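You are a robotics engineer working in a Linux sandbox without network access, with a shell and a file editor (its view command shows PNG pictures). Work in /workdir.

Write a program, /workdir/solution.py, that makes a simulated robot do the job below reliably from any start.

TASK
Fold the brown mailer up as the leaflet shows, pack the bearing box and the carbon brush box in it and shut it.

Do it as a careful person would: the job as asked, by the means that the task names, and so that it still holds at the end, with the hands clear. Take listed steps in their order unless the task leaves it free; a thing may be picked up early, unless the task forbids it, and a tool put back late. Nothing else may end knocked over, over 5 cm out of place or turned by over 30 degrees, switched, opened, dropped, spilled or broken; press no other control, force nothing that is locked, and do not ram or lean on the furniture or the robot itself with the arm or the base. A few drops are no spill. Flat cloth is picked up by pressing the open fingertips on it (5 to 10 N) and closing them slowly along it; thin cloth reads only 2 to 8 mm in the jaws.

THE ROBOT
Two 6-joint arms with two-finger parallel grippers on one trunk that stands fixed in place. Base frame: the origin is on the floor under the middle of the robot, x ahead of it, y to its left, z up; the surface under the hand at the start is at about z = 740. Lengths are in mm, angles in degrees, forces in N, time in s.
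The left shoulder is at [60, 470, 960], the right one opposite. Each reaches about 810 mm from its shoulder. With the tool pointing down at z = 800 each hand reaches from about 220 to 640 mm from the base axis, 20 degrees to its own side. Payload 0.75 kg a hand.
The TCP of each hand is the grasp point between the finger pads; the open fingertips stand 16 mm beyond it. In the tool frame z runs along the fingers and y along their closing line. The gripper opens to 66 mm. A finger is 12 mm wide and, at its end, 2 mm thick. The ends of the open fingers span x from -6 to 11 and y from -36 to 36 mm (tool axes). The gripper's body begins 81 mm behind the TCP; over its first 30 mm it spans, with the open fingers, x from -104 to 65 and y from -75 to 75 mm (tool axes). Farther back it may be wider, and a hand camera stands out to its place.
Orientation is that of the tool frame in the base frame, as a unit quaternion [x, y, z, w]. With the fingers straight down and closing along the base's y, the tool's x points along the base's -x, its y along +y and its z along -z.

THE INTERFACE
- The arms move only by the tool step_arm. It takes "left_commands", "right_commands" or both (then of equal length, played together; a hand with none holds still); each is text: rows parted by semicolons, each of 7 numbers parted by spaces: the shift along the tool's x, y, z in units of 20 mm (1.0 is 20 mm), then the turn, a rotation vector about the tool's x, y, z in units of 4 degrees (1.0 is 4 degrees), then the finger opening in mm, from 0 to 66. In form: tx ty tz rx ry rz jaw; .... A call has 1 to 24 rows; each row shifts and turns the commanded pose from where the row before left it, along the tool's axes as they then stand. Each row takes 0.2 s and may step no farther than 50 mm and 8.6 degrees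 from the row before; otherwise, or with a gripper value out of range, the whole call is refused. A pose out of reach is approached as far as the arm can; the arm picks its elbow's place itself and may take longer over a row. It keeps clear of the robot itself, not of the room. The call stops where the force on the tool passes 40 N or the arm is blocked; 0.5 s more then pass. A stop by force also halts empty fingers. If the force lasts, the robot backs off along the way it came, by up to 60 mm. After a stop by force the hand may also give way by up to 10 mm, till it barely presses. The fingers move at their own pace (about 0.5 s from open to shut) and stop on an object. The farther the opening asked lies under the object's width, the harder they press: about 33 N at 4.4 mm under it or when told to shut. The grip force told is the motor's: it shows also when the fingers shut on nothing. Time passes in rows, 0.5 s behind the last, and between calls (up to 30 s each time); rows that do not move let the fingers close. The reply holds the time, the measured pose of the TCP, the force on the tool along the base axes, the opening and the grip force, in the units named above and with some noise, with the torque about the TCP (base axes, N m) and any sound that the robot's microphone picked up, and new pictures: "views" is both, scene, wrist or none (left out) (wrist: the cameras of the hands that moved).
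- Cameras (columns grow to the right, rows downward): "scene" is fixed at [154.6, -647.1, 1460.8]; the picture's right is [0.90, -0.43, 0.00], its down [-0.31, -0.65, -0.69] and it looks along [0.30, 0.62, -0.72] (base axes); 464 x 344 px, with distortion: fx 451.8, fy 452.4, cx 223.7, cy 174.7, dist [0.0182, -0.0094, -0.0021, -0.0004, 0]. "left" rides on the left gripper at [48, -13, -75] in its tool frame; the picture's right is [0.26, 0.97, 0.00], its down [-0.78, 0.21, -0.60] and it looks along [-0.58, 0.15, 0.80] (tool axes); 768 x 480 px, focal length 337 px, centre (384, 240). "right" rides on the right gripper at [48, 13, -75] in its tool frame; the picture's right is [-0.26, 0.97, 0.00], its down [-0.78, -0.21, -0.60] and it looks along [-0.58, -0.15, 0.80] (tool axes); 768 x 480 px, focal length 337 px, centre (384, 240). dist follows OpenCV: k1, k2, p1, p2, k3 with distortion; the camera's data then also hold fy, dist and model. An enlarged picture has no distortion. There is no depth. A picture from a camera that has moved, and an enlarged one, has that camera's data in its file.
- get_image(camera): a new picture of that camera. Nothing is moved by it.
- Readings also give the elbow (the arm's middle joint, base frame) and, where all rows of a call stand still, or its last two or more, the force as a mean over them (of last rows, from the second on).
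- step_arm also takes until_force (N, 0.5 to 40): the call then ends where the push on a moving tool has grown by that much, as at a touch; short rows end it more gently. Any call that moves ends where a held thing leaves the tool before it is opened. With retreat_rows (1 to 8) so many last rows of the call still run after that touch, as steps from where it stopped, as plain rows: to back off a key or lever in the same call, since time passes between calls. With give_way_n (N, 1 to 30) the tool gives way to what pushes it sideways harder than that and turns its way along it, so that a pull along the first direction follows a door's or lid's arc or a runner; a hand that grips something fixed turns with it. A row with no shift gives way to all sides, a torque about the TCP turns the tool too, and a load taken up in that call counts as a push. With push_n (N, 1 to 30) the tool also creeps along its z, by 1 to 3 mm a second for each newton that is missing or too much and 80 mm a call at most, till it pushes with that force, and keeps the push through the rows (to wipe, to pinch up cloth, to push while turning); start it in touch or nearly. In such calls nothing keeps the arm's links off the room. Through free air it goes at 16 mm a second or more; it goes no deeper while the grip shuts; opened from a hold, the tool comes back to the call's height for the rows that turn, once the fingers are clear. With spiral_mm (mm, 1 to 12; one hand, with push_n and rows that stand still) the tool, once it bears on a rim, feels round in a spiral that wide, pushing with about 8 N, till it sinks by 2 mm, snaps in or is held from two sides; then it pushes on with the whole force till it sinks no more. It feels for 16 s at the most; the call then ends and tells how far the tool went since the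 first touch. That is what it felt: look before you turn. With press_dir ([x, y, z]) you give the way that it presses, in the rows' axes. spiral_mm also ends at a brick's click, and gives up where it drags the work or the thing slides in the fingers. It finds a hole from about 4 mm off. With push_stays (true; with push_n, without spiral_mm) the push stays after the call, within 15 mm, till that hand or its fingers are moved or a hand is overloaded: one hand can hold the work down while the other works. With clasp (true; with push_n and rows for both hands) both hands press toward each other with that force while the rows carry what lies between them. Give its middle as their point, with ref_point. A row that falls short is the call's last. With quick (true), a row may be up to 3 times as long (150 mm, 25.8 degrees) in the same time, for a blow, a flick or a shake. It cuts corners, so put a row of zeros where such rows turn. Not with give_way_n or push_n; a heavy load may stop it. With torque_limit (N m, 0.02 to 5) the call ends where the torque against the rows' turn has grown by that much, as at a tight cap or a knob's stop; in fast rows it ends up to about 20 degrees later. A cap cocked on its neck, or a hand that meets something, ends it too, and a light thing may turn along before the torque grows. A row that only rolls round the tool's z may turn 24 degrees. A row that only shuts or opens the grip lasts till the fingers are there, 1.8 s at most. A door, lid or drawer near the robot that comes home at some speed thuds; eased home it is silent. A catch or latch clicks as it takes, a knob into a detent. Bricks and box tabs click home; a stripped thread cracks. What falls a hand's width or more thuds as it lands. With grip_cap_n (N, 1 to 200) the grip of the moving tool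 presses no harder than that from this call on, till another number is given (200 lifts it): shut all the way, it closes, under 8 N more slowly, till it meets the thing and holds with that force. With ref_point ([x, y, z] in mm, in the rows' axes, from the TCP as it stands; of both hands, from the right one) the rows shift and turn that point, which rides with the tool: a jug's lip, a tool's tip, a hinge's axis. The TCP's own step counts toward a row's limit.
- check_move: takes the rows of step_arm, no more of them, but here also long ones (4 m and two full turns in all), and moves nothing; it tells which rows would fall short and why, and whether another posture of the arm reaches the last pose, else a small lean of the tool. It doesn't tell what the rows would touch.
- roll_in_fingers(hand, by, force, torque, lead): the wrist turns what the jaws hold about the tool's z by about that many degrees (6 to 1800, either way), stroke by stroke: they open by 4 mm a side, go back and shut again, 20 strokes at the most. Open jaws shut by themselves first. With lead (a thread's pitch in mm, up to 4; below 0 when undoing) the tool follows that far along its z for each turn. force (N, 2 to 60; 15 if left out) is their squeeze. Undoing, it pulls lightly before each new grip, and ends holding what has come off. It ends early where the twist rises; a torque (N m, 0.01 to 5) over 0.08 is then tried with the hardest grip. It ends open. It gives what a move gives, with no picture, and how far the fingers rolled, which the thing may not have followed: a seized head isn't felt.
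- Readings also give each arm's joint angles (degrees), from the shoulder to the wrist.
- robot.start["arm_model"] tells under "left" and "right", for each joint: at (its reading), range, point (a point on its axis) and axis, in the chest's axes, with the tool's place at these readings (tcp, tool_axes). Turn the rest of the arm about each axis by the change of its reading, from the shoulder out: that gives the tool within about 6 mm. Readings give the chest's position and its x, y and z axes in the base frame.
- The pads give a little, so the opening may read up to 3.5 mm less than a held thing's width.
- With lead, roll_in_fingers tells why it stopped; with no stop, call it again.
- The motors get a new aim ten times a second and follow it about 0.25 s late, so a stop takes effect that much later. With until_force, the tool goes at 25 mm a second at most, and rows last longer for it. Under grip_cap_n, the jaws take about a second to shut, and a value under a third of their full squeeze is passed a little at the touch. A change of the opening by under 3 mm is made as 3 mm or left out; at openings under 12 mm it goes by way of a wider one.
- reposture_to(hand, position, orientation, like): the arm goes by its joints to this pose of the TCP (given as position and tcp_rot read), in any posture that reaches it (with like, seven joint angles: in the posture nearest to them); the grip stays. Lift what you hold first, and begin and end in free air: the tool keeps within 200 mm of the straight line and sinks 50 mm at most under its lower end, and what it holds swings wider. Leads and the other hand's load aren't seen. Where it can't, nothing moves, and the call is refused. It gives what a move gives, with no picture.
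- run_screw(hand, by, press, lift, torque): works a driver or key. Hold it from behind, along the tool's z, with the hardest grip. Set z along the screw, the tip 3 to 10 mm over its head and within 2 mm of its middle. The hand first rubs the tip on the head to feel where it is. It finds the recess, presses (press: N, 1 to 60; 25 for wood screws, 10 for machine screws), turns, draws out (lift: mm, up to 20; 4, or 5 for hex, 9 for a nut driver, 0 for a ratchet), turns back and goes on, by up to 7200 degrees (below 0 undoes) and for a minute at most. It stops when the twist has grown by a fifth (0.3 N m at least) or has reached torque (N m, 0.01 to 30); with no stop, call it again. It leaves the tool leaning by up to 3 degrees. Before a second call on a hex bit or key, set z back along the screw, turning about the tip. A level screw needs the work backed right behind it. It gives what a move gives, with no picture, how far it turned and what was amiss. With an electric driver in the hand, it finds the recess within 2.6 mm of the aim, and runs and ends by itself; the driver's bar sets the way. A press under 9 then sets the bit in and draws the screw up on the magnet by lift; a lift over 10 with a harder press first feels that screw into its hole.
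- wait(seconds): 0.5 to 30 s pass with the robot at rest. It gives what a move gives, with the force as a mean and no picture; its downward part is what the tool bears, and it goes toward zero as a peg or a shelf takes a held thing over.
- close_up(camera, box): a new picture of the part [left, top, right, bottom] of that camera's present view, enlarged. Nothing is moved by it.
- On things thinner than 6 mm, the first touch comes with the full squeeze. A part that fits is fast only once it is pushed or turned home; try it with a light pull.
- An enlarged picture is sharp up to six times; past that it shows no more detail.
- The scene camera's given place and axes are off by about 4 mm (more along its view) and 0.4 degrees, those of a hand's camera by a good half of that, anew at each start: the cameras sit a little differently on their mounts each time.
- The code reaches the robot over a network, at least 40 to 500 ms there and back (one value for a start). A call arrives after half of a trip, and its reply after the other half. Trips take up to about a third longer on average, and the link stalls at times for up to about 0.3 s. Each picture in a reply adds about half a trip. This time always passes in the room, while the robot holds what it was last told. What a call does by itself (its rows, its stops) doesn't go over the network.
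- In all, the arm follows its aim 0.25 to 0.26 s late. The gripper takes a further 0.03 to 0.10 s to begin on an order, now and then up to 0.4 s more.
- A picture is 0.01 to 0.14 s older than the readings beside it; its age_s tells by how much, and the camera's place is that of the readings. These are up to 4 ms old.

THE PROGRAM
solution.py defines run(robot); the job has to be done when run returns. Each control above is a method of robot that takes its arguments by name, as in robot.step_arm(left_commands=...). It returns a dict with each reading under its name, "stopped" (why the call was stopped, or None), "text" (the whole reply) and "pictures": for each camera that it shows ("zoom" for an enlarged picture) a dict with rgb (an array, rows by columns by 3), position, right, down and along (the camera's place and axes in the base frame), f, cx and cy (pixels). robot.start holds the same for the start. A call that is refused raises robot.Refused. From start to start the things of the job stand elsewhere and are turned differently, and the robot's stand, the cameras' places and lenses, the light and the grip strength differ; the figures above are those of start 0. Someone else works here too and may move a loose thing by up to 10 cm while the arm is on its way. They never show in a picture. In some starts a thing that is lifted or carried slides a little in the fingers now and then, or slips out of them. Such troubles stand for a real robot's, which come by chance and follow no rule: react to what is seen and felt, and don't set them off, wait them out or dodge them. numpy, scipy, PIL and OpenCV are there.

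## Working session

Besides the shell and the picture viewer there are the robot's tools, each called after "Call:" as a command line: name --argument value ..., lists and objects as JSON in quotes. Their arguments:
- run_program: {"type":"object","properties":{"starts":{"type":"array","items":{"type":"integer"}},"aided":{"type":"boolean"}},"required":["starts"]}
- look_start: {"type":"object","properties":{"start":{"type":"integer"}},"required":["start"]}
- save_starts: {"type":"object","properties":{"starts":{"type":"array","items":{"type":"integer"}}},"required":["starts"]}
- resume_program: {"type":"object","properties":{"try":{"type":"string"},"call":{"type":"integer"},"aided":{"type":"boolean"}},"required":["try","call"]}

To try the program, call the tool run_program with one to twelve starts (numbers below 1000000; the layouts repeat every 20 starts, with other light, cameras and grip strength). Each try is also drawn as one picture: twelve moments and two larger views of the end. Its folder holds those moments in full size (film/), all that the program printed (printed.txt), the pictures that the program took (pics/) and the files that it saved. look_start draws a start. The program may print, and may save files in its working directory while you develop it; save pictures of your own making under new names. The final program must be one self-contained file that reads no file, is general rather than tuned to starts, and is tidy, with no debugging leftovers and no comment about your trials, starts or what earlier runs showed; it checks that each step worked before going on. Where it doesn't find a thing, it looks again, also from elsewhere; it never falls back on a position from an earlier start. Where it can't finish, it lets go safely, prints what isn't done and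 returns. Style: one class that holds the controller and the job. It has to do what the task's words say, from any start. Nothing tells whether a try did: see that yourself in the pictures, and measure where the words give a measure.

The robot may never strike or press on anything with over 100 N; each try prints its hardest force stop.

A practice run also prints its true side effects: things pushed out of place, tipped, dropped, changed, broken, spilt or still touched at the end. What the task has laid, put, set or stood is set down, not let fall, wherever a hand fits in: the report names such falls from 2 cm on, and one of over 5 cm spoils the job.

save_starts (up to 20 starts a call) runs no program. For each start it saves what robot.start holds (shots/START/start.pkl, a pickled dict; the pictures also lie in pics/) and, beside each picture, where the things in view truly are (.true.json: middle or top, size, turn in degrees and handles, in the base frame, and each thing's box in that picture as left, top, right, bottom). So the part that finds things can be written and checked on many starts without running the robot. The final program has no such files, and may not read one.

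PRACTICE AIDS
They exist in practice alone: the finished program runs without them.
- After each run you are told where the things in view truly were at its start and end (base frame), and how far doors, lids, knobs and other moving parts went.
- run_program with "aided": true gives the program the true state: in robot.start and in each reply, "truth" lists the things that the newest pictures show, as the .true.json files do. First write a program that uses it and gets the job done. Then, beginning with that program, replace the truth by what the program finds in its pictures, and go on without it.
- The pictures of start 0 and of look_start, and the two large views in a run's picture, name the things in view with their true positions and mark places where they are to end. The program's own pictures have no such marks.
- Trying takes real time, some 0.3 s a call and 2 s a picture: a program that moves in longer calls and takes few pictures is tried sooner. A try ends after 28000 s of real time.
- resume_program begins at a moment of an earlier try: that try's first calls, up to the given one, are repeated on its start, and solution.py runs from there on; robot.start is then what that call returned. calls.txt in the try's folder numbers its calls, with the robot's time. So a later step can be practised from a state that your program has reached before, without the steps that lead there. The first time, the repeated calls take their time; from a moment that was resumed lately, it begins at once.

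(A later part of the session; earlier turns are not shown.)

```bash
cd /workdir; cat src/3_arms.py
```

```text
# -------------------------------------------------------------------- the robot

class MailerPacker:
    """The controller of both arms and the job.

    A waypoint is a frame of the tool in the base frame, the opening that the jaws are told, and a force to push with.
    """

    def __init__(self, robot):
        self.robot, self.reply, self.model = robot, dict(robot.start), {}
        chest = vec(0, 0, round(robot.start["chest position"][2]))
        for hand in HANDS:
            arm = robot.start["arm_model"][hand]
            self.model[hand] = dict(zero=np.array(arm["at"])[JOINTS], range=np.array(arm["range"])[JOINTS],
                                    points=np.array(arm["point"])[JOINTS] + chest, axes=[unit(arm["axis"][j]) for j in JOINTS],
                                    tool=frame(square(np.array(arm["tool_axes"]).T), arm["tcp"] + chest))
        self.errors = {hand: np.zeros(len(ARM_SPREAD)) for hand in HANDS}
        self.bias = {hand: np.zeros(6) for hand in HANDS}
        self.way = {hand: np.zeros(6) for hand in HANDS}
        self.jaw = {hand: 66.0 for hand in HANDS}
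        self.command, self.goal, self.sprung, self.force = {}, {}, {}, {}
        self.halt()
        self.box, self.site, self.sites, self.lead, self.bench = on_bench(370, 0, -90), None, {}, None, []
        self.angles = dict.fromkeys(MAILER["panels"], 0.0)
        self.seen, self.rocked = dict(self.angles), False
        self.grey, self.views, self.parked, self.goods = {}, {}, {}, {}
        self.calibrated, self.cleared, self.pressed, self.clicks, self.tries = False, set(), set(), 0, 0

    # ---------------------------------------------------------------- the arms' model

    def chain(self, hand, q, errors=None):
        """The tool's frame, the joints' axes and points on them: as the motors reckon, or with the arm's errors."""
        model, T, axes, points = self.model[hand], np.eye(4), np.zeros((6, 3)), np.zeros((6, 3))
        if errors is not None:
            q, middle = q + errors[:6], frame(p=(350, 0, 800))
            T = middle @ nudge(errors[6:12]) @ inverse(middle)
        for j, (axis, point) in enumerate(zip(model["axes"], model["points"])):
            if errors is not None and j in (2, 4):
                T = T @ frame(p=unit(point - model["points"][j // 2]) * errors[17 + j // 2])
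            axes[j], points[j] = T[:3, :3] @ axis, apply(T, point)
            T = T @ about(axis, point, q[j] - model["zero"][j])
        return T @ model["tool"], axes, points

    def solve(self, hand, T, q, margin=6):
        """Joint readings near q that truly bring the tool to T and keep that margin from their stops, or None."""
        low, high = self.model[hand]["range"].T
        for _ in range(40):
            now, axes, points = self.chain(hand, q, self.errors[hand])
            miss = np.r_[T[:3, 3] - now[:3, 3], 3 * turn_of(T[:3, :3] @ now[:3, :3].T)]
            if np.abs(miss).max() < 0.02:
                return q if np.all((q > low + margin) & (q < high - margin)) else None
            J = np.c_[np.radians(np.cross(axes, now[:3, 3] - points)), 3 * axes].T
            step = np.linalg.solve(J.T @ J + 1e-3 * np.eye(6), J.T @ miss)
            q = q + step * min(1, 15 / np.abs(step).max())
        return None

    def joints(self, hand):
        """The joint readings, sharpened by the finer reading of the tool's place."""
        q = np.array(self.reply[hand + "_joint angles"])[JOINTS]
        T, axes, points = self.chain(hand, q)
        J = np.radians(np.cross(axes, T[:3, 3] - points))
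        return q + J @ np.linalg.solve(J.T @ J + 6 * np.eye(3), np.array(self.reply[hand + "_position"]) - T[:3, 3])

    def tool(self, hand):
        """Where the tool truly is."""
        return self.chain(hand, self.joints(hand), self.errors[hand])[0]

    def aimed(self, hand):
        """Where the tool was last meant to go."""
        return self.chain(hand, self.goal[hand], self.errors[hand])[0]

    def eye(self, hand, q, errors):
        return self.chain(hand, q, errors)[0] @ nudge(errors[12:18]) @ MOUNT[hand]

    def order(self, hand, q, force):
        """Makes q the arm's goal; gives the command that brings it there against its weight, its friction and a push."""
        T, axes, points = self.chain(hand, q)

        def levers(at):
            return np.cross(axes, at - points) / 1000

        masses = (1.0, 1, points[1:3].mean(0)), (0.94, 2, points[2:5:2].mean(0)), (1.125, 5, apply(T, [-10, 0, -110]))
        weight = sum((np.arange(6) <= joint) * -9.81 * kg * levers(at)[:, 2] for kg, joint, at in masses)
        push = levers(apply(T, TIP)) @ force
        sprung = q + push / STIFFNESS
        self.way[hand] = np.clip(self.way[hand] + (sprung - self.sprung[hand]) / 0.06, -1, 1)
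        self.goal[hand], self.sprung[hand], self.force[hand] = q, sprung, force
        friction = self.way[hand] * (FRICTION[0] + FRICTION[1] * np.abs(weight - push))
        reading = force + np.linalg.lstsq(np.c_[levers(apply(T, TIP)), axes], friction * STIFFNESS, rcond=0.01)[0][:3]
        excess = np.clip((np.linalg.norm(reading) - MOST_READING) / (np.linalg.norm(force) + 1e-9), 0, 0.5)
        return self.chain(hand, sprung + friction - excess * push / STIFFNESS - SAG[0] - SAG[1] * weight - self.bias[hand])[0]

    # ---------------------------------------------------------------- moving

    def call(self, name, **arguments):
        reply = getattr(self.robot, name)(**arguments)
        self.reply.update(reply)
        self.clicks += str(reply.get("heard")).count("click")
        return reply

    def halt(self):
        """After a stop, both arms hold the pose that they are in."""
        for hand in HANDS:
            self.sprung[hand], self.way[hand] = self.joints(hand), np.zeros(6)
            self.command[hand] = self.order(hand, self.sprung[hand], NO_FORCE)

    def swing(self, hand, q):
        """Goes by the joints to q."""
        start, before = self.goal[hand], self.command[hand]
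        T = self.command[hand] = self.order(hand, q, NO_FORCE)
        try:
            reply = self.call("reposture_to", hand=hand, position=T[:3, 3].tolist(), orientation=to_quaternion(T[:3, :3]).tolist(),
                              like=np.insert(q, 2, 0).tolist())
        except self.robot.Refused:
            self.command[hand] = before
            self.play({hand: [(row, self.jaw[hand], NO_FORCE) for row in np.linspace(start, q, int(np.abs(q - start).max() / 4) + 2)]})
            return
        if reply["stopped"]:
            self.halt()
            raise Failed(f"the {hand} arm was stopped: {reply['stopped']}")

    def track(self, hand, waypoints, step):
        """Rows of joint readings, jaw and force along straight lines through the waypoints."""
        q, here, before, rows = self.goal[hand], self.aimed(hand), self.force[hand], []
        for T, jaw, force in waypoints:
            gap = offset_of(inverse(here) @ T)
            count = int(np.ceil(max(np.linalg.norm(gap[:3]) / step, np.linalg.norm(gap[3:]) / min(5.0, step * 0.6),
                                    np.linalg.norm(force - before) / 6, 1e-3)))
            for part in np.linspace(0, 1, count + 1)[1:]:
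                after = self.solve(hand, blend(here, T, part), q, 2)
                if after is None or np.abs(after - q).max() > 60:
                    raise Failed(f"the {hand} hand can't reach {np.round(T[:3, 3])}")
                rows += [(row, jaw, before + (force - before) * part)
                         for row in np.linspace(q, after, int(np.abs(after - q).max() / 12) + 2)[1:]]
                q = after
            here, before = T, force
        return rows

    def play(self, tracks, gripping=False, patience=3, **options):
        """Runs the tracks of one hand or both; when gripping, only as long as the hold lasts. Tells if they ran to their end."""
        texts, sources, commands = {hand: [] for hand in tracks}, [], []
        for k in range(max(map(len, tracks.values()))):
            orders = {}
            for hand, rows in tracks.items():
                q, self.jaw[hand], force = rows[min(k, len(rows) - 1)]
                orders[hand] = self.order(hand, q, force)
            gaps = np.array([offset_of(inverse(self.command[hand]) @ T) for hand, T in orders.items()])
            for left in range(int((np.linalg.norm(gaps.reshape(-1, 2, 3), axis=2) / (48, 8.2)).max()) + 1, 0, -1):
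                for hand, T in orders.items():
                    after = blend(self.command[hand], T, 1 / left)
                    gap, self.command[hand] = offset_of(inverse(self.command[hand]) @ after), after
                    texts[hand].append(" ".join(f"{value:.5f}" for value in (*gap[:3] / 20, *gap[3:] / 4, self.jaw[hand])))
                sources.append(k)
                commands.append(dict(self.command))
        for k in range(0, len(sources), 24):
            reply = self.call("step_arm", **{hand + "_commands": ";".join(rows[k:k + 24]) for hand, rows in texts.items()}, **options)
            if not reply["stopped"]:
                if "out of reach" in reply["text"]:
                    self.halt()
                    self.command = commands[:k + 24][-1]
                    raise Failed("a move was out of reach")
                continue
            holds = {hand: [(self.goal[hand], self.jaw[hand], self.force[hand])] for hand in set(HANDS) - set(tracks) if self.force[hand].any()}
            self.halt()
            if holds:
                self.play(holds)
            row, slipped = re.search(r"row (\d+)", reply["stopped"]), "left the tool" in reply["stopped"]
            if slipped and gripping:
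                return False
            if not (row and patience and (slipped or any(f"({hand} hand)" in reply["stopped"] for hand in holds))):
                raise Failed(f"a move was stopped: {reply['stopped']}")
            done = sources[k + int(row[1]) - 1]
            return self.play({hand: rows[min(done, len(rows) - 1):] for hand, rows in tracks.items()}, gripping, patience - 1, **options)
        return True

    def move(self, hand, waypoints, step=25, stay=0, **options):
        """Moves a hand through the waypoints by so many mm a row, and stays at the last one for so many rows."""
        rows = self.track(hand, waypoints, step)
        return self.play({hand: rows + rows[-1:] * stay}, **options)

    def sweep(self, hand, pose, keys, step=10):
        """Moves a hand through the waypoints that pose makes of rows of numbers, which pass evenly through the keys."""
        for a, b in zip(keys, keys[1:]):
            self.move(hand, [pose(*row) for row in np.linspace(a, b, 5)[1:]], step)

    def settle(self, hand):
        """In free air: learns the joints' bias and corrects until the fingertips are where they were meant to be."""
        goal = self.goal[hand]
        for _ in range(3):
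            if np.linalg.norm(apply(self.tool(hand) - self.aimed(hand), TIP)) < 0.8:
                return
            q = self.sprung[hand] = self.joints(hand)
            self.bias[hand] = np.clip(self.bias[hand] + 0.3 * np.clip(q - goal, -0.3, 0.3), -0.25, 0.25)
            self.play({hand: [(goal, self.jaw[hand], NO_FORCE)]})

    def bear(self, hand, waypoint, weight, along=NO_FORCE, **options):
        """Goes to the waypoint bearing down with that weight, and corrects the push by what the last move felt."""
        push, felt = -self.force[hand][2], self.reply[hand + "_force"][2]
        push = np.clip(push + 0.6 * (weight - felt), weight - 7, weight + 11) if push else 0.8 * weight
        return self.move(hand, [(*waypoint[:2], along - push * EZ)], 2.5, **options)

    def press(self, hand, waypoint, most):
        """Pushes down harder until the fingertips are as low as the waypoint."""
        T, jaw, force = waypoint
        for _ in range(5):
            high = apply(self.tool(hand) - T, TIP)[2]
            if high < 1 or force[2] <= -most:
                return
            force = vec(*force[:2], max(-most, force[2] - min(1.3 * high, 7)))
            self.move(hand, [(T, jaw, force)])

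    def withdraw(self, hand):
        """Stops pushing, lifts the fingertips a little and draws them back."""
        here = self.aimed(hand), self.jaw[hand], NO_FORCE
        self.move(hand, [here, above(here, 12)], 5)
        self.move(hand, [above(here, 50, 70)])

    def grip(self, hand):
        """The width of what the jaws squeeze; 0 if they don't."""
        return self.reply[hand + "_grip_width"] if self.reply[hand + "_finger_force"] > 1.5 else 0

    # ---------------------------------------------------------------- finding ways

    def at(self, hand, tip, z, x, jaw=0.0, finger=None, force=NO_FORCE):
        """Waypoint with a fingertip at tip, all in the mailer's frame; finger points to the side of the one that is meant."""
        mirror = vec(SIDE[hand], 1, 1)
        R = aim(mirror * z, mirror * x)
        point = TIP + (0 if finger is None else EY * np.sign(R[:, 1] @ (mirror * finger)) * jaw / 2)
        return self.box @ frame(R, mirror * tip - R @ point), jaw, self.box[:3, :3] @ (mirror * force)

    def point(self, hand, tip, azimuth, tilt, roll=0, force=NO_FORCE):
        """Waypoint with the shut fingertips at tip and the wrist toward azimuth; unrolled, the camera is underneath."""
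        z = lean(azimuth, tilt)
        return self.at(hand, tip, z, turn(-z * roll) @ heading(azimuth, 90), force=force)

    def posture(self, hand, waypoints, margin=6):
        """Joint readings at the first waypoint from which the arm can pass through them all, or None."""
        T, side = waypoints[0][0], SIDE[hand]
        _, shoulder, elbow, _, wrist, _ = self.model[hand]["points"]
        upper, fore, line = np.linalg.norm(elbow - shoulder), np.linalg.norm(wrist - elbow), apply(T, WRIST) - shoulder
        length, level = min(np.linalg.norm(line), upper + fore - 1), unit(np.cross(EZ, line))
        dip = np.arccos(min(1, (length ** 2 + fore ** 2 - upper ** 2) / (2 * length * fore)))
        forearm = turn(level * np.degrees(dip)) @ unit(line)
        hinge = unit(np.cross(forearm, T[:3, 2]))
        roll, pitch = side * angle_from(level, hinge, forearm), angle_from(forearm, T[:3, 2], hinge)
        spin = side * angle_from(hinge, T[:3, 1], T[:3, 2])
        for flip in (0, 180) if abs(roll) < 100 else (180, 0):
            q = first = self.solve(hand, T, vec(45, 30, 100, wrap(roll + flip), -pitch if flip else pitch, wrap(spin + flip)), margin)
            for waypoint in waypoints[1:]:
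                q = None if q is None else self.solve(hand, waypoint[0], q, margin)
            if q is not None:
                return first
        return None

    def strain(self, hand, waypoints):
        """By how many mm the waypoints overstretch the arm or bring the gripper too near the robot's stand."""
        frames = [waypoint[0] for waypoint in waypoints]
        reach = max(np.linalg.norm((apply(T, WRIST) - self.model[hand]["points"][0])[:2]) for T in frames)
        return max(reach - 540, 16 - min((apply(T, BODY)[:, ::2] - STAND).max(1).min() for T in frames))

    def best_way(self, ways, course):
        """Of the ways (hand first) to run a course, the one that strains the arm least."""
        for way in sorted(ways, key=lambda way: self.strain(way[0], course(*way))):
            if self.posture(way[0], course(*way)) is not None:
                return way
        raise Failed("no hand can reach the work")

    def obstacles(self, hand):
        """Points on the mailer, as last seen and as it is expected, and points on the other arm."""
        T, _, joints = self.chain(OTHER[hand], self.goal[OTHER[hand]], self.errors[OTHER[hand]])
        return (apply(self.box, np.unique(np.r_[surface(self.seen), surface(self.angles)].round(), axis=0)),
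                np.r_[apply(T, SHELL), np.linspace(joints[2], joints[4], 12)])

    def room(self, hand, q, obstacles):
        """How far the arm at q keeps from what lies on the bench, and from each set of points."""
        T, _, joints = self.chain(hand, q, self.errors[hand])
        wrist, forearm = joints[4], joints[2] - joints[4]
        gaps = [apply(T, SHELL)[:, 2].min() - TABLE - 30]
        for points in obstacles:
            local = apply(inverse(T), points)[:, None]
            gripper = np.linalg.norm(local - np.clip(local, BLOCKS[:, ::2], BLOCKS[:, 1::2]), axis=2).min()
            along = np.clip((points - wrist) @ forearm / (forearm @ forearm), 0, 1)
            gaps.append(min(gripper, np.linalg.norm(points - wrist - along[:, None] * forearm, axis=1).min() - 40))
        return np.array(gaps)

    def travel(self, hand, waypoints):
        """Swings to the first of the waypoints, if need be by way of places higher up and farther out, and sets the jaws."""
        start, goal, obstacles = self.goal[hand], self.posture(hand, waypoints), self.obstacles(hand)
        goal = self.posture(hand, waypoints, 2.5) if goal is None else goal
        if goal is None:
            raise Failed(f"the {hand} hand can't reach its work")
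        need = np.minimum(28, np.minimum(self.room(hand, start, obstacles), self.room(hand, goal, obstacles)) - 3)

        def detours(q):
            T = self.chain(hand, q, self.errors[hand])[0]
            found = [self.solve(hand, frame(p=(x, -SIDE[hand] * y, z)) @ T, q)
                     for x, y, z in ((0, 0, 70), (-20, 100, 50), (-50, 50, 160), (-30, 210, 110))]
            return [[]] + [[q] for q in found if q is not None]

        def slack(route):
            legs = [np.linspace(a, b, int(np.abs(b - a).max() / 5) + 2) for a, b in zip([start] + route, route)]
            return min((self.room(hand, q, obstacles) - need).min() for q in np.concatenate(legs))

        best, route = slack([goal]), [goal]
        if best < 0:
            for other in sorted((a + b + [goal] for a, b in product(detours(start), detours(goal))), key=len)[1:]:
                best, route = max((best, route), (slack(other), other), key=lambda found: found[0])
                if best >= 0:
                    break
        self.parked.pop(hand, None)
        for q in route:
            self.swing(hand, q)
        if self.jaw[hand] != waypoints[0][1]:
            self.move(hand, waypoints[:1], stay=2)
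```

```bash
cd /workdir; cat src/4_sight.py src/dev_hooks.py
```

```text
    # ---------------------------------------------------------------- looking

    def picture(self, hand):
        self.call("wait", seconds=0.5)
        picture = self.call("get_image", camera=hand)["pictures"][hand]
        view = dict(picture, rgb=np.asarray(picture["rgb"], np.float32), eye=self.eye(hand, self.joints(hand), self.errors[hand]))
        if hand not in self.grey:
            self.grey[hand] = bench_colour(view)
        return dict(view, grey=self.grey[hand])

    def visit(self, hand, waypoint):
        """Takes a picture from the waypoint; gives None if the hand can't get there safely."""
        q = self.posture(hand, [waypoint])
        if q is None or abs(q[4]) < 10 or self.strain(hand, [waypoint]) > 30 or self.room(hand, q, self.obstacles(hand)).min() < 15:
            return None
        self.travel(hand, [waypoint])
        return self.picture(hand)

    def park(self, hand):
        """Takes the hand out of the way, to where its camera sees the mailer from the side."""
        y = np.clip(self.box[1, 3], -70, 70)
        post = looking(hand, vec(330, y - 300 * SIDE[hand], 1075), vec(385, y, TABLE + 50), EZ)
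        if hand not in self.parked or not near(self.parked[hand], post[0], 25, 5):
            self.travel(hand, [post])
            self.parked[hand] = post[0]

    def survey(self):
        for hand in sorted(HANDS, key=lambda hand: hand in self.parked):
            self.park(hand)
        self.views = {hand: self.picture(hand) for hand in HANDS}

    def fit(self, views, worked):
        """Fits the mailer to the views, as it lies on its floor or has rocked back onto its lid; tells if that was clear."""
        creases = [25 if name in worked or angle != self.seen[name] else 3 if name == "back" else 1.5
                   for name, angle in self.angles.items()]
        hinge, back, found = vec(0, 56.5, 0), self.angles["back"], []
        for (shift, twist), rocked in product(((12, 5), (50, 20)), (False, True) if 5 < back < 50 else (False,)):
            rock = about(EX, hinge, -back * rocked)
            pose, angles, share, _ = locate(MAILER, views, self.box @ rock, [shift, shift, 0, 2.4 * rocked, 0, twist, *creases],
                                            self.angles, self.box @ frame(p=hinge * (back < 50)))
            found.append((share, on_bench(*place_of(pose @ inverse(rock))), angles, rocked))
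            if share > 0.8:
                break
        share, *state = max(found, key=lambda fit: fit[0])
        if share > 0.6:
            self.box, self.angles, self.rocked = state
            self.seen = dict(self.angles)
        return share > 0.6

    def look(self, worked=()):
        """Finds how the mailer stands and how its creases are bent, above all those that were worked on."""
        self.survey()
        views = list(self.views.values())
        if self.fit(views, worked):
            return
        for hand in HANDS:
            views += filter(None, [self.visit(hand, looking(hand, vec(240, -140 * SIDE[hand], 1090), self.box[:3, 3], EZ))])
            self.park(hand)
        self.survey()
        if not self.fit(views, worked) and not self.fit(views, self.angles):
            raise Failed("the mailer can't be made out")

    def check_unmoved(self, hand):
        """While the hand is at work, the other one checks, if it is parked, that nobody has moved the mailer."""
        if OTHER[hand] in self.parked and not self.rocked:
            before = self.views[OTHER[hand]]
            old, new = (tint(view, "brown")["votes"] for view in (before, self.picture(OTHER[hand])))
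            mailer = shadow(before, MAILER, self.box @ np.array(list(fold(self.seen).values())), 0.25)
            if min((mailer * (old > 0.4) * (new < -0.4)).sum(), ((old < -0.4) * (new > 0.4)).sum()) > 0.02 * mailer.sum():
                raise Failed("the mailer has been moved")

    def calibrate(self):
        """Learns the errors of both arms from how the flat blank looks from many sides."""
        self.errors, sights = {hand: np.zeros(len(ARM_SPREAD)) for hand in HANDS}, []

        def note(hand, view):
            guesses = [self.box] if sights else (locate(MAILER, [view], on_bench(360, 0, yaw), [70, 70, 0, 0, 0, 15])[0]
                                                 for yaw in range(-90, 270, 45))
            for guess in guesses:
                pose, _, share, information = locate(MAILER, [view], guess, [12, 12, 12, 4, 4, 4], pivot=view["eye"])
                if share > 0.7:
                    doubt = np.linalg.inv(information) / 4 + np.diag([0.25] * 3 + [0.06] * 3) ** 2
                    sights.append((hand, self.joints(hand), inverse(pose) @ view["eye"], np.linalg.cholesky(np.linalg.inv(doubt)).T))
                    return self.adjust(sights, guess)

        self.survey()
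        for hand in HANDS:
            note(hand, self.views[hand])
        for hand in HANDS:
            x, y, mirror = self.box[0, 3], np.clip(self.box[1, 3], -100, 100), vec(1, SIDE[hand], 1)
            for eye, target, up in VANTAGES:
                view = self.visit(hand, looking(hand, mirror * eye + (0, y / 3, TABLE), mirror * (*target, 0) + (x, y, TABLE),
                                                mirror * heading(up, 90)))
                if view:
                    note(hand, view)
            self.park(hand)
            self.views[hand] = self.picture(hand)
            self.check_unmoved(hand)
            if sum(sight[0] == hand for sight in sights) < 5:
                raise Failed(f"the {hand} camera saw too little of the mailer")
        self.calibrated = True

    def adjust(self, sights, box):
        """Fits the arms' errors and the blank's place to the sights: hand, joint readings, eye in the blank's frame, weights."""
        def unpack(x):
            return dict(zip(HANDS, x[3:].reshape(2, -1))), box @ nudge(np.r_[x[:2], 0, 0, 0, x[2]])

        def misses(x):
            errors, pose = unpack(x)
            return np.concatenate([x / np.r_[60, 60, 10, ARM_SPREAD, ARM_SPREAD]]
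                                  + [weights @ offset_of(inverse(self.eye(hand, q, errors[hand])) @ pose @ eye)
                                     for hand, q, eye, weights in sights])

        x = np.r_[0, 0, 0, self.errors["left"], self.errors["right"]]
        now = misses(x)
        slopes = np.stack([(misses(x + 0.01 * e) - now) / 0.01 for e in np.eye(len(x))], 1)
        for _ in range(3):
            x = x - np.linalg.lstsq(slopes, misses(x), rcond=None)[0]
        self.errors, self.box = unpack(x)

    def look_down(self, hand, x, y):
        """Takes a picture of the bench so far ahead and to the hand's side, if it can."""
        target = vec(x, -y * SIDE[hand], TABLE)
        return self.visit(hand, looking(hand, target + (-130, 0, 320), target, -EX))

    def find(self, name):
        """Looks over the bench for a small box, first on its own side."""
        shape, own, _ = GOODS[name]
        places = np.roll([(490, 290), (400, 230), (430, 400), (560, 380), (540, 160), (340, 120)], -(self.tries % 3), 0)
        for hand, place in product((own, OTHER[own]), places):
            view = self.look_down(hand, *place)
            self.goods[name] = view and spot(shape, view, 0)
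            if self.goods[name] is not None:
                return
        raise Failed(f"the {name} can't be found")

import os, pickle, time
NAMES = {'front wall': 'front', 'back wall': 'back', 'lid': 'lid', 'tuck flap': 'tuck'}
for s_ in HANDS:
    NAMES.update({s_ + ' ' + a: s_ + ' ' + b for a, b in (('front ear', 'front ear'), ('back ear', 'back ear'), ('outer wall', 'outer'), ('wall top', 'top'), ('inner wall', 'inner'), ('lid wing', 'wing'))})
NAMES = {'brown mailer ' + k: v for k, v in NAMES.items()}
def short(n): return ''.join(w[0] for w in n.split()) if ' ' in n else n[0].upper()
def fmt(v, n=0): return '(' + ','.join(f'{x:.{n}f}' for x in v) + ')'
def note(*a):
    with open('dev.txt', 'a') as f: _print(*a, file=f)
_print = print
def print(*a):
    note('PRINT', *a); _print(*a)
class Dev(MailerPacker):
    worked = None; ncall = 0; W = np.eye(4); stage = ''; op = ''; depth = 0
    def call(s, name, **a):
        try: r = super().call(name, **a)
        except s.robot.Refused as e: note('REFUSED', name, fmt(a.get('like', [])), e); raise
        s.ncall += 1
        for t in r.get('truth') or []:
            if r.get('pictures'): s.truth[t['name']] = dict(t, call=s.ncall)
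        if 'out of reach' in r.get('text', ''): note('  ', s.ncall, r['text'][r['text'].index('out of reach'):][:200].split('\n')[0])
        if r.get('heard') or r.get('stopped'): note('  ', s.ncall, r.get('heard') or '', r.get('stopped') or '')
        with open('log.pkl', 'ab') as f:
            pickle.dump(dict(n=s.ncall, name=name, op=s.op, args=a, reply={k: v for k, v in r.items() if k not in ('pictures', 'text', 'truth')}, box=s.box, goal=dict(s.goal), force=dict(s.force),
                             tool={h: s.tool(h) for h in HANDS}, aimed={h: s.aimed(h) for h in HANDS}, jaw=dict(s.jaw)), f)
        return r
    def save(s, rgb, kind, **meta):
        os.makedirs('my', exist_ok=True); f = f'my/{s.ncall:04d}_{kind}'
        cv2.imwrite(f + '.jpg', np.ascontiguousarray(np.asarray(rgb)[:, :, ::-1]).astype(np.uint8), [cv2.IMWRITE_JPEG_QUALITY, 97, cv2.IMWRITE_JPEG_SAMPLING_FACTOR, cv2.IMWRITE_JPEG_SAMPLING_FACTOR_444])
        pickle.dump(dict(meta, box=s.box, angles=dict(s.angles), seen=dict(s.seen), truth=dict(s.truth), W=s.W, op=s.op, n=s.ncall, worked=s.worked, parked=list(s.parked), goods=dict(s.goods)), open(f + '.pkl', 'wb'))
    def picture(s, hand):
        v = super().picture(hand); s.save(v['rgb'], hand, view={k: x for k, x in v.items() if k != 'rgb'}, q=s.joints(hand), errors=s.errors[hand], tool=s.tool(hand)); return v
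    def true_place(s, name='brown mailer'):
        t = s.truth[name]; return s.W @ on_bench(*t['centre'][:2], t['yaw'])
    def peek(s, tag=''):
        c = s.scene; v = dict(c, eye=frame(square(np.array([c['right'], c['down'], c['along']]).T), c['position'])); P = apply(s.box, (0, 20, 50)); u = project(v, P); w = 230 * c['f'] / np.linalg.norm(P - v['eye'][:3, 3])
        r = s.call('close_up', camera='scene', box=[int(x) for x in (max(0, u[0] - w), max(0, u[1] - w * .75), min(464, u[0] + w), min(344, u[1] + w * .75))])
        s.save(r['pictures']['zoom']['rgb'], 'zoom')
        if s.truth:
            B = inverse(s.box); t = s.truth['brown mailer']
            note('   peek', s.ncall, tag, ' '.join(f"{short(v)}{s.truth[k]['now']:.0f}" for k, v in NAMES.items() if s.truth.get(k, {}).get('call') == s.ncall), 'box', fmt(np.array(place_of(B @ s.true_place()))), 'tilt', t['tilt'],
                 *[f"{h[0]}F{fmt(B[:3, :3] @ s.reply[h + '_force'])} w{s.reply[h + '_grip_width']:.0f} err{fmt(B[:3, :3] @ apply(s.tool(h) - s.aimed(h), TIP))}" for h in HANDS if h not in s.parked])
    def sweep(s, hand, pose, keys, step=10):
        if s.op not in OPT.get('peek', '').split(','): return super().sweep(hand, pose, keys, step)
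        for a, b in zip(keys, keys[1:]): super().sweep(hand, pose, [a, b], step); s.peek(fmt(b[:5]))
    def calibrate(s):
        super().calibrate()
        if s.truth: s.W = np.eye(4); s.W = s.box @ inverse(s.true_place())
        note('  errors', fmt(s.errors['left'], 1), fmt(s.errors['right'], 1), 'W', fmt(place_of(s.W), 1))
    def look(s, worked=()):
        n0 = s.ncall; expected = dict(s.angles); trouble = None
        s.worked = list(worked)
        try: super().look(worked)
        except Failed as e:
            if not OPT.get('truth'): raise
            note('  LOOK FAILED'); s.survey(); s.box = s.true_place()
        s.worked = None
        text = f'  look {s.ncall} t{s.reply["time_s"]:.0f} ' + fmt(place_of(s.box)) + (' off' + fmt(place_of(inverse(s.true_place()) @ s.box), 1) if s.truth else '')
        text += ' ROCKED' * s.rocked
        for k, v in NAMES.items():
            t = s.truth.get(k); fresh = t and t['call'] > n0
            if v in worked or (fresh and abs(t['now'] - s.angles[v]) > 4) or (not fresh and abs(expected[v] - s.angles[v]) > 4): text += f" {short(v)}{s.angles[v]:.0f}" + (f"/{t['now']:.0f}" if fresh else '/?')
        note(text)
    def spot_note(s, name):
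        if s.goods.get(name) is not None and name in s.truth:
            d = np.array(place_of(inverse(s.true_place(name)) @ s.goods[name])); d[2] = (d[2] + 45) % 90 - 45
            note('  ', name, fmt(place_of(s.goods[name])), 'off', fmt(d, 1), 'age', s.ncall - s.truth[name]['call'])
    def find(s, name): super().find(name); s.spot_note(name)
    def is_packed(s, name):
        ok = super().is_packed(name)
        note('   packed?', name, ok, 'truly', fmt(place_of(inverse(s.box) @ s.true_place(name)), 1) if name in s.truth else ''); s.spot_note(name); return ok
    def choose_sites(s): super().choose_sites(); note('   lead', s.lead)
    def attempt(s, action, worked=()):
        s.op = getattr(action, 'func', action).__name__
        d = {k: v for k, v in s.__dict__.items() if k not in ('robot', 'views', 'bench')}; d['reply'] = {k: v for k, v in s.reply.items() if k != 'pictures'}
        os.makedirs('state', exist_ok=True); pickle.dump(d, open(f'state/{s.ncall}.pkl', 'wb'))
        note(f'[{s.ncall}]', s.op, *[a for a in getattr(action, 'args', ()) if isinstance(a, str)], *[short(w) for w in worked], f'try{s.tries}')
        super().attempt(action, worked)
STAGES = ['prepare', 'raise_walls', 'turn_ears_in', 'roll_sides', 'pack', 'close']
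def staged(name):
    def f(s):
        if s.stage and STAGES.index(name) < STAGES.index(s.stage): return
        if STAGES.index(name) > STAGES.index(OPT.get('last', 'close')): raise Failed('dev stop')
        s.stage = name; getattr(MailerPacker, name)(s)
    return f
for n_ in STAGES: setattr(Dev, n_, staged(n_))
def run(robot):
    t = time.process_time()
    if OPT.get('resume'):
        folder, n = next(r.split('/') for r in OPT['resume'].split(',') if r.split('/')[0].split('_')[1] == os.getcwd().split('_')[-1])
        s = Dev.__new__(Dev); s.__dict__.update(pickle.load(open(f'/workdir/runs/{folder}/state/{n}.pkl', 'rb')))
        s.robot = robot; s.reply.update(robot.start); s.bench = []
        for k, v in MailerPacker(type('R', (), dict(start=pickle.load(open('/workdir/shots/17/start.pkl', 'rb'))))).__dict__.items(): s.__dict__.setdefault(k, v)
        s.survey()
    else:
        s = Dev(robot); s.truth = {t['name']: dict(t, call=0) for t in robot.start.get('truth', [])}; s.scene = {k: v for k, v in robot.start['pictures']['scene'].items() if k != 'rgb'}
    try:
        exec(OPT.get('do', 's.run()'))
    except Exception:
        import traceback; print(traceback.format_exc()[-900:])
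    note('cpu', round(time.process_time() - t), 'time', s.reply['time_s'], 'calls', s.ncall)
```

```bash
cd /workdir; for n in 33 9 36; do echo "== $n"; grep -v errors runs/084_start$n/dev.txt | cut -c1-140 | sed 's/ off([^)]*)//' | paste -sd' ' | sed 's/ \[/\n[/g; s/   */ /g' | cut -c1-230 | grep -E -A6 'front_wall' | head -12; done; cat tools/lg.py
```

```text
== 33
[518] front_wall left F try0 look 552 t766 (392,-30,-101) F86/? li15/20
[552] lift_lid right B try0 look 582 t822 (390,-28,-100) B35/? li15/20
[582] back_wall right B try0 look 613 t882 (371,1,-110) B60/? li15/20 rw2/45
[613] shift try1 look 635 t911 (387,-32,-102) li15/20 rw3/45
[635] back_wall right B try1 look 668 t972 (383,-32,-104) F80/? B88/? li15/20 rw12/36
[668] shift try0 look 689 t1000 (386,-12,-89) F86/? li16/20 rw14/36
[689] ears left lfe lbe try0 look 729 t1075 (385,-15,-90) lfe91/90 lbe90/86 li15/20 rw30/36
== 9
[612] front_wall left F try0 look 646 t960 (377,-33,-105) F86/?
[646] shift try0 look 667 t989 (374,-31,-102)
[667] shift try0 look 689 t1019 (386,-28,-102) B28/?
[689] lift_lid right B try0 look 719 t1075 (383,-27,-101) B33/?
[719] back_wall right B try0 look 751 t1138 (362,3,-112) B58/? lbe8/? rw3/44
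[751] shift try1 look 773 t1171 (391,-31,-102) rw4/44
[773] back_wall right B try1 REFUSED reposture_to (20,-10,0,141,-79,-49,-130) it found no way there; nothing moved look 807 t1240 (389,-31,-103) F80/? B89/? rw14/35
== 36
[448] front_wall left F try0 465 stopped in row 2 (right hand): the force on the tool passed its limit at 40 N (the readings are from after the stop); the commanded look 483 t840 (392,-33,-106) F84/?
[483] shift try0 look 505 t877 (389,-29,-102)
[505] lift_lid right B try0 look 535 t943 (390,-24,-98) B36/? li16/20 rw3/10
[535] back_wall right B try0 PRINT Trouble: the right hand can't reach its work look 550 t973 (390,-24,-98) B36/? li15/20
[550] back_wall right B try1 PRINT Trouble: the right hand can't reach its work look 565 t1003 (390,-24,-98) B36/? li15/20
[565] back_wall right B try2 PRINT Trouble: the right hand can't reach its work look 581 t1034 (390,-24,-98) B36/? li15/20
[581] back_wall right B try3 PRINT Trouble: the right hand can't reach its work look 597 t1065 (390,-24,-98) B35/? li15/20 PRINT Stopped, as bending the back didn't work. Not done: raising the front and back walls, turning the ear
"""lg.py RUNFOLDER from to : per call, for hands that moved: tip in mailer frame, miss, force felt, push, jaw, width, grip"""
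import sys,pickle,glob
exec(open('/workdir/src/1_head.py').read())
def load(run):
    d=glob.glob(f'/workdir/runs/{run}*')[0]; L=[]
    with open(d+'/log.pkl','rb') as f:
        while True:
            try: L.append(pickle.load(f))
            except EOFError: return L
def f(v,n=0): return '('+','.join(f'{x:.{n}f}' for x in v)+')'
if __name__=='__main__':
  for e in load(sys.argv[1]):
    if int(sys.argv[2])<=e['n']<=int(sys.argv[3]) and (e['name'] not in('get_image','close_up','wait') or e['args'].get('seconds',0)>1):
        r=e['reply']; B=inverse(e['box']); t=f"{e['n']} {r['time_s']:.0f} {e['name'][:4]}"
        for h in HANDS:
            if h+'_commands' in e['args'] or e['args'].get('hand')==h or (len(sys.argv)>4 and e['name']!='get_image'):
                t+=f" {h[0]}{f(apply(B@e['tool'][h],TIP))} e{f(B[:3,:3]@apply(e['tool'][h]-e['aimed'][h],TIP),1)} F{f(B[:3,:3]@r[h+'_force'])} p{f(B[:3,:3]@e['force'][h])} j{e['jaw'][h]:.0f}/{r[h+'_grip_width']:.1f} g{r[h+'_finger_force']:.0f}"
        print(t,(r.get('stopped') or '')[:50],r.get('heard') or '')
```

```bash
cd /workdir; cat tools/geo.py | head -90; cat tools/dry2.py; sed -n 1,120p src/1_head.py
```

```text
import sys,pickle; sys.path[:0]=['/workdir/dev','/workdir/tools']
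from job import *
np.set_printoptions(suppress=True,precision=1,linewidth=200)
def hexa(lo,hi,step):
    """surface points of a solid between two rectangles (x0,x1,y0,y1,z)"""
    lo,hi=np.array(lo,float),np.array(hi,float); P=[]
    n=max(1,int(abs(hi[4]-lo[4])/step))
    for k in range(n+1):
        x0,x1,y0,y1,z=lo+(hi-lo)*k/n
        xs=np.linspace(x0,x1,int((x1-x0)/step)+2); ys=np.linspace(y0,y1,int((y1-y0)/step)+2)
        P+=[(x,y,z) for i,x in enumerate(xs) for j,y in enumerate(ys) if k in(0,n) or i in(0,len(xs)-1) or j in(0,len(ys)-1)]
    return np.array(P)
SEC=[(-.5,10,0,1.7,16),(-4,12,.9,5.8,6),(-10,17,2.2,12,-10),(-18,23,4,21,-30),(-27,29,5,26,-50),(-27,29,5,30,-72)]
FT=hexa(SEC[0],SEC[1],1.5); FF=np.concatenate([hexa(a,b,2.5) for a,b in zip(SEC[1:],SEC[2:])])
def box(x0,x1,y0,y1,z0,z1,step=5): return hexa((x0,x1,y0,y1,z0),(x0,x1,y0,y1,z1),step)
BODY=dict(rail=box(-30,30,-75,75,-72,-103),cam=box(38,65,-28,28,-68,-98),d405=np.r_[box(-118,-60,-21,21,-93,-140),box(-60,-30,-15,15,-90,-125)],wrist=box(-35,35,-38,38,-103,-215,8))
def parts(jaw):
    d=dict(BODY); o=vec(0,jaw/2,0)
    d['tip']=np.r_[FT+o,(FT+o)*[1,-1,1]]; d['fing']=np.r_[FF+o,(FF+o)*[1,-1,1]]
    return d
DF={}
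for n,(_,_,_,c) in PANELS.items():
    I=np.ones((1400,1400),np.uint8); cv2.fillPoly(I,[np.round(c[:,:2]*2+700).astype(np.int32)],0); DF[n]=cv2.distanceTransform(I,cv2.DIST_L2,5)/2
def sh(n): return ''.join(w[0] for w in n.split()) if ' ' in n else n
def clear(T,jaw,angles,box=None):
    """T: tool in box frame"""
    F=fold_blank(angles); out={}
    for k,P in parts(jaw).items():
        W=apply(T,P); out[k,'table']=W[:,2].min()
        if box is not None: out[k,'stand']=np.hypot(np.maximum(apply(box,W)[:,0]-178,0),np.maximum(W[:,2]-93,0)).min()-15
        for n,G in F.items():
            q=apply(inverse(G),W); u=np.clip(np.round(q[:,:2]*2+700).astype(int),0,1399)
            out[k,sh(n)]=np.hypot(DF[n][u[:,1],u[:,0]],np.abs(q[:,2]-1.5)).min()-1.5
    return out
def between_hands(A,ja,B,jb):
    from scipy.spatial import cKDTree
    a=apply(A,np.concatenate(list(parts(ja).values()))[::3]); b=apply(B,np.concatenate(list(parts(jb).values()))[::3]); return cKDTree(a).query(b)[0].min()
def text(c,lim=8): return ' '.join(f'{a}-{b}:{v:.0f}' for (a,b),v in sorted(c.items(),key=lambda e:e[1]) if v<lim and not(a in('tip','fing') and b in('table','floor') and v>1))
def offline(x0=415,y0=0,yaw=-90,state='/workdir/runs/031_start17/state_back.pkl'):
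    import exp
    class Rb: start={}
    d=exp.D.begin(Rb,state); d.box=frame(turn([0,0,yaw]),[x0,y0,740]); d.errors={h:np.zeros(20) for h in HANDS}; return d
def report(d,hand,path,angles,other=None,lim=8,tags=None):
    try: q=d.posture(hand,path)
    except Failed as e: print(e); q=None
    B=inverse(d.box)
    for i,(T,jaw,_) in enumerate(path):
        a=angles[i] if isinstance(angles,list) else angles
        s=''
        if q is not None:
            q=d.solve(hand,T,q); w=apply(T,[0,0,-184]); s=f"q{q.round().astype(int)} R{np.hypot(w[0]-60,abs(w[1]+SIDE[hand]*470)):.0f}"
        if other is not None: s+=f" hands{between_hands(T,jaw,*other[:2]):.0f}"
        print(tags[i] if tags else i,s,text(clear(B@T,jaw,a,d.box),lim))
def draw(items,views=((0,90),(90,90),(-50,55)),size=420,scale=1.0,centre=(40,0,80)):
    """items: list of (angles,[(T in box frame,jaw),...]) -> view/g.png ; one row per view"""
    rows=[]
    for az,t in views:
        R=aim(heading(az+180,t),y=-EZ); row=[]
        for angles,hands in items:
            I=np.full((size,size,3),255,np.uint8); pr=lambda P:((P-centre)@R)
            pts=[];cols=[]
            for n,G in fold_blank(angles).items():
                c=pr(apply(G,PANELS[n][3])); cv2.polylines(I,[np.round(c[:,:2]*scale+size/2).astype(np.int32)],True,(0,90,190),1,cv2.LINE_AA)
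            for k,(T,jaw) in enumerate(hands):
                for n,P in parts(jaw).items():
                    u=np.round(pr(apply(T,P))[:,:2]*scale+size/2).astype(int); u=u[(u.min(1)>=0)&(u.max(1)<size)]; I[u[:,1],u[:,0]]=(0,0,0) if k==0 else (0,140,0)
            row.append(I)
        rows.append(np.hstack(row))
    cv2.imwrite('/workdir/view/g.png',np.vstack(rows))

# ---- fast scoring
CO=dict(rail=box(-30,30,-75,75,-72,-103,12),cam=box(38,65,-28,28,-68,-98,11),d405=np.r_[box(-118,-60,-21,21,-93,-140,12),box(-60,-30,-15,15,-90,-125,12)],wrist=box(-35,35,-38,38,-103,-215,16))
COB=np.concatenate(list(CO.values())); COF=np.concatenate([hexa(a,b,7) for a,b in zip(SEC[2:],SEC[3:])])
def room(T,jaw,angles,skip=(),fingers=True):
    """least clearance of the body (and upper fingers) from the panels and the table; T in box frame"""
    P=COB
    if fingers: o=vec(0,jaw/2,0); P=np.r_[COB,COF+o,(COF+o)*[1,-1,1]]
    W=apply(T,P); best=W[:,2].min(); who='table'
    for n,G in fold_blank(angles).items():
        if n=='floor': continue
        q=apply(inverse(G),W[:len(COB)] if n in skip else W); u=np.clip(np.round(q[:,:2]*2+700).astype(int),0,1399)
        v=np.hypot(DF[n][u[:,1],u[:,0]],q[:,2]-1.5).min()-1.5
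        if v<best: best,who=v,sh(n)
    return best,who
def comfort(d,hand,T):
    """margins in mm-like units: reach, stand, wrist singularity"""
    w=apply(T,[0,0,-184]); S=d.model[hand]['points'][0]; r=np.hypot(*(w-S)[:2]); body=apply(T,COB)
    stand=np.maximum(body[:,0]-178,body[:,2]-833).min()-16
    q=None
    for roll,spin in((0,0),(60,-120),(-60,120),(80,0),(-80,0),(0,130),(0,-130)):
"""dry2.py layouts... : runs src with a fake robot that does as told and renders plain pictures"""
import sys,glob,pickle,time,json,os
sys.path[:0]=['/workdir/tools']
exec(''.join(open(f).read() for f in sorted(glob.glob('/workdir/src/[0-9]_*.py'))))
from scipy.spatial import cKDTree
np.set_printoptions(suppress=True,precision=1,linewidth=200)
def truth(s):
    T={}
    for f in glob.glob(f'/workdir/shots/{s}/pics/*.true.json'):
        j=json.load(open(f))
        for t in (j if isinstance(j,list) else j.get('things',j)): T[t['name']]=t
    return T
DENSE=np.array([(x,y,z) for b in BLOCKS[1:] for x in np.linspace(*b[:2],6) for y in np.linspace(*b[2:4],7) for z in np.linspace(*b[4:],5)]+[(5,0,16),(5,0,0)])
class Fake:
    class Refused(Exception): pass
    def __init__(s,n):
        s.start=pickle.load(open(f'/workdir/shots/{n}/start.pkl','rb')); T=truth(n); t=T['brown mailer']; s.rng=np.random.default_rng(n)
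        s.box=on_bench(*t['centre'][:2],t['yaw']); s.angles={}; s.t=0; s.calls=0; s.pics=0
        s.goods={k:on_bench(*T[k]['centre'][:2],T[k]['yaw']+90) for k in GOODS}
        s.err={h:ARM_SPREAD*s.rng.normal(size=20)*.7 for h in HANDS}; s.held=None; s.shorts=[340,430,240,240,440,330,285,365,440,330,240,380,440,285,245,335,350,440,450,340][n]
    def reply(s):
        c=s.c; r=dict(stopped=None,text=''); s.calls+=1
        for h in HANDS:
            T=c.chain(h,c.goal[h])[0]; j=c.jaw[h]
            w=j+7.5 if j>20 and j<66 else j
            if j==25: w=34
            if j==0 and s.held: w=GOODS[s.held][0]['size'][0]
            r.update({h+'_position':T[:3,3],h+'_tcp_rot':to_quaternion(T[:3,:3]),h+'_joint angles':np.insert(c.goal[h],2,0),h+'_force':-c.force[h],h+'_grip_width':w,h+'_finger_force':8})
        return r
    def step_arm(s,**a):
        for h in HANDS:
            if h+'_commands' in a:
                R=np.array([r.split() for r in a[h+'_commands'].split(';')],float); assert len(R)<=24 and np.linalg.norm(R[:,:3],axis=1).max()<2.5 and np.linalg.norm(R[:,3:6],axis=1).max()<2.15 and 0<=R[:,6].min() and R[:,6].max()<=66,R
        s.t+=.2*len(R)+.8; return s.reply()
    def reposture_to(s,**a): json.dumps(a); s.t+=3.5; return s.reply()
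    def wait(s,seconds): s.t+=seconds+.3; return s.reply()
    def get_image(s,camera):
        s.pics+=1; s.t+=.4; c=s.c; v=dict(f=337,cx=384,cy=240,eye=c.eye(camera,c.goal[camera],s.err[camera]),rgb=np.full((480,768,3),140,np.float32))
        def put(shape,F,col):
            m=cv2.resize(shadow(v,shape,F,2).astype(np.float32),(768,480),interpolation=cv2.INTER_AREA)[...,None]; v['rgb']=v['rgb']*(1-m)+m*np.float32(col)
        put(small_box(270,300,10,''),on_bench(430,s.shorts+150,0)[None],(70,90,130)); put(small_box(500,300,.1,''),on_bench(450,s.shorts-730-150,0)[None],(90,125,100))
        put(MAILER,s.box@np.array(list(fold(s.angles).values())),(170,140,105))
        for k,T in s.goods.items():
            w,l,h=GOODS[k][0]['size']; put(GOODS[k][0],T[None],(50,80,170) if k[0]=='b' else (220,120,50)); put(small_box(w-14,l-14,.1,''),(T@frame(p=h*EZ))[None],(200,200,200))
        return dict(stopped=None,text='',pictures={camera:dict(f=337,cx=384,cy=240,rgb=v['rgb'].astype(np.uint8))})
POSES=[]
class Dry(MailerPacker):
    worst={}; quiet=False; spent=0
    def arm(s,h):
        T,_,J=s.chain(h,s.goal[h],s.errors[h]); f=unit(J[4]-J[2]); a=unit(np.cross(f,EZ)); b=np.cross(f,a)
        return np.r_[apply(T,DENSE),[J[4]-f*t+38*(a*np.cos(k)+b*np.sin(k)) for t in range(0,240,30) for k in np.arange(0,6.28,.78)]]
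    def order(s,h,q,f):
        t=time.process_time(); w=s.worst
        w['q5']=min(w.get('q5',99),abs(q[4])); w['strain']=max(w.get('strain',-99),s.strain(h,[(s.chain(h,q,s.errors[h])[0],)])); s.spent+=time.process_time()-t
        return super().order(h,q,f)
    def call(s,name,**a):
        t=time.process_time(); w=s.worst
        if name!='get_image': w['apart']=min(w.get('apart',999),cKDTree(s.arm('left')).query(s.arm('right'))[0].min())
        if name=='step_arm':
            for h in HANDS:
                if h+'_commands' in a and s.aimed(h)[2,3]<900: POSES.append((s.op,h,s.goal[h]))
        r=super().call(name,**a); s.spent+=time.process_time()-t; return r
    def swing(s,h,q):
        t=time.process_time(); ob=s.obstacles(h); m=np.min([s.room(h,v,ob) for v in np.linspace(s.goal[h],q,12)[1:-1]],0); s.worst['swing']=min(s.worst.get('swing',99),m[1:].min()); s.spent+=time.process_time()-t
        super().swing(h,q)
    def carry(s,name,target):
        s.robot.held=name; super().carry(name,target); s.robot.held=None; s.robot.goods[name]=s.to_true(target); s.note+=f' {name[:4]}->{np.array(place_of(target)).round()}'
    def to_true(s,T): return on_bench(*place_of(s.W@T))@frame(p=EZ*(T[2,3]-TABLE))
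    def calibrate(s):
        super().calibrate(); s.W=s.robot.box@inverse(s.box)
    def look(s,worked=()):
        ears={n:a for n,a in s.angles.items() if 'ear' in n}; super().look(worked); s.angles.update(ears); s.seen.update(ears)
    def choose_sites(s): super().choose_sites(); s.note=s.lead
    def lock_side(s,h): super().lock_side(h); s.clicks+=2
    def attempt(s,action,worked=()):
        s.op=getattr(action,'func',action).__name__; s.worst.clear(); s.note=''; t0=s.robot.t
        def act():
            action()
            if s.op in('start_crease','start_wall'): s.robot.angles.update({n:23 for n in worked})
            else: s.robot.angles.update({n:a for n,a in s.angles.items() if a!=s.seen[n]})
            if s.op in('drag','shift'): s.robot.box=s.to_true(s.box)
        super().attempt(act,worked)
        bad={n:round(a-s.robot.angles.get(n,0)) for n,a in s.angles.items() if abs(a-s.robot.angles.get(n,0))>4}
        w={k:int(v) for k,v in s.worst.items()}
        if not s.quiet or w.get('q5',99)<10 or w.get('strain',0)>12 or w.get('apart',99)<(2 if s.op=='side_wall' else 14) or w.get('swing',99)<10 or bad or s.note or s.op=='drag':
            print(f' {s.op} {list(worked)[:1]} {s.robot.t-t0:.0f}s',w,np.array(place_of(s.box)).round(),bad or '',s.note)
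if __name__=='__main__':
    for n in sys.argv[1:]:
        r=Fake(int(n)); c=r.c=Dry(r); c.spent=0; c.quiet=len(sys.argv)>2; t=time.process_time(); print('layout',n,np.array(place_of(r.box)).round()); c.run()
        print(f' sim {r.t:.0f}s calls {r.calls} pics {r.pics} cpu {time.process_time()-t-c.spent:.0f}')
    pickle.dump(POSES,open('/tmp/poses.pkl','wb'))
"""Folds the brown mailer, packs the bearing box and the carbon brush box in it and shuts it.

Lengths are in mm, angles in degrees, forces in N. The mailer's frame has its origin under the middle of its floor,
X along its long side and Y toward its lid. Moves at the mailer are written for the right hand and mirrored for the left.
"""
import re
from contextlib import suppress
from functools import partial
from itertools import product

import cv2
import numpy as np
from scipy import ndimage

HANDS = ("left", "right")
OTHER = dict(left="right", right="left")
SIDE = dict(left=-1, right=1)
EX, EY, EZ = np.eye(3)
NO_FORCE = np.zeros(3)
TABLE = 740.0
# The edge of the robot's own stand (x and z).
STAND = 178.0, 833.0


class Failed(Exception):
    """Something did not go as meant."""


# -------------------------------------------------------------------- geometry

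def vec(*values):
    return np.array(values, float)


def unit(v):
    return np.asarray(v, float) / np.linalg.norm(v)


def cos_sin(degrees):
    return np.cos(np.radians(degrees)), np.sin(np.radians(degrees))


def wrap(degrees):
    return (degrees + 180) % 360 - 180


def angle_from(a, b, axis):
    return np.degrees(np.arctan2(np.cross(a, b) @ axis, a @ b))


def turn(degrees):
    """Rotation matrix of a rotation vector."""
    return cv2.Rodrigues(np.radians(np.asarray(degrees, float)))[0]


def turn_of(R):
    """Rotation vector of a rotation matrix."""
    if np.trace(R) > 2.9:
        w = vec(R[2, 1] - R[1, 2], R[0, 2] - R[2, 0], R[1, 0] - R[0, 1]) / 2
        s = np.linalg.norm(w)
        return np.degrees(w * (np.arcsin(s) / s if s > 1e-9 else 1))
    return np.degrees(cv2.Rodrigues(np.ascontiguousarray(R))[0].ravel())


def square(M):
    u, _, v = np.linalg.svd(np.asarray(M, float))
    return u @ v


def from_quaternion(q):
    q = unit(q) * (1 if q[3] >= 0 else -1)
    s = np.linalg.norm(q[:3])
    return turn(q[:3] / max(s, 1e-12) * np.degrees(2 * np.arctan2(s, q[3])))


def to_quaternion(R):
    w = np.radians(turn_of(R))
    a = np.linalg.norm(w)
    return np.r_[w / max(a, 1e-12) * np.sin(a / 2), np.cos(a / 2)]


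def frame(R=np.eye(3), p=(0, 0, 0)):
    T = np.eye(4)
    T[:3, :3], T[:3, 3] = R, p
    return T


def on_bench(x, y, yaw):
    return frame(turn(EZ * yaw), (x, y, TABLE))


def place_of(T):
    return T[0, 3], T[1, 3], np.degrees(np.arctan2(T[1, 0], T[0, 0]))


def nudge(x):
    """Frame of a shift x[:3] and a turn x[3:6]."""
    return frame(turn(x[3:6]), x[:3])


def offset_of(T):
    return np.r_[T[:3, 3], turn_of(T[:3, :3])]


def inverse(T):
    return frame(T[:3, :3].T, -T[:3, :3].T @ T[:3, 3])


def apply(T, points):
    return np.asarray(points, float) @ T[:3, :3].T + T[:3, 3]


def about(axis, point, degrees):
    R = turn(axis * degrees)
    return frame(R, point - R @ point)


def blend(A, B, f):
    return frame(A[:3, :3] @ turn(f * turn_of(A[:3, :3].T @ B[:3, :3])), A[:3, 3] + f * (B[:3, 3] - A[:3, 3]))
```

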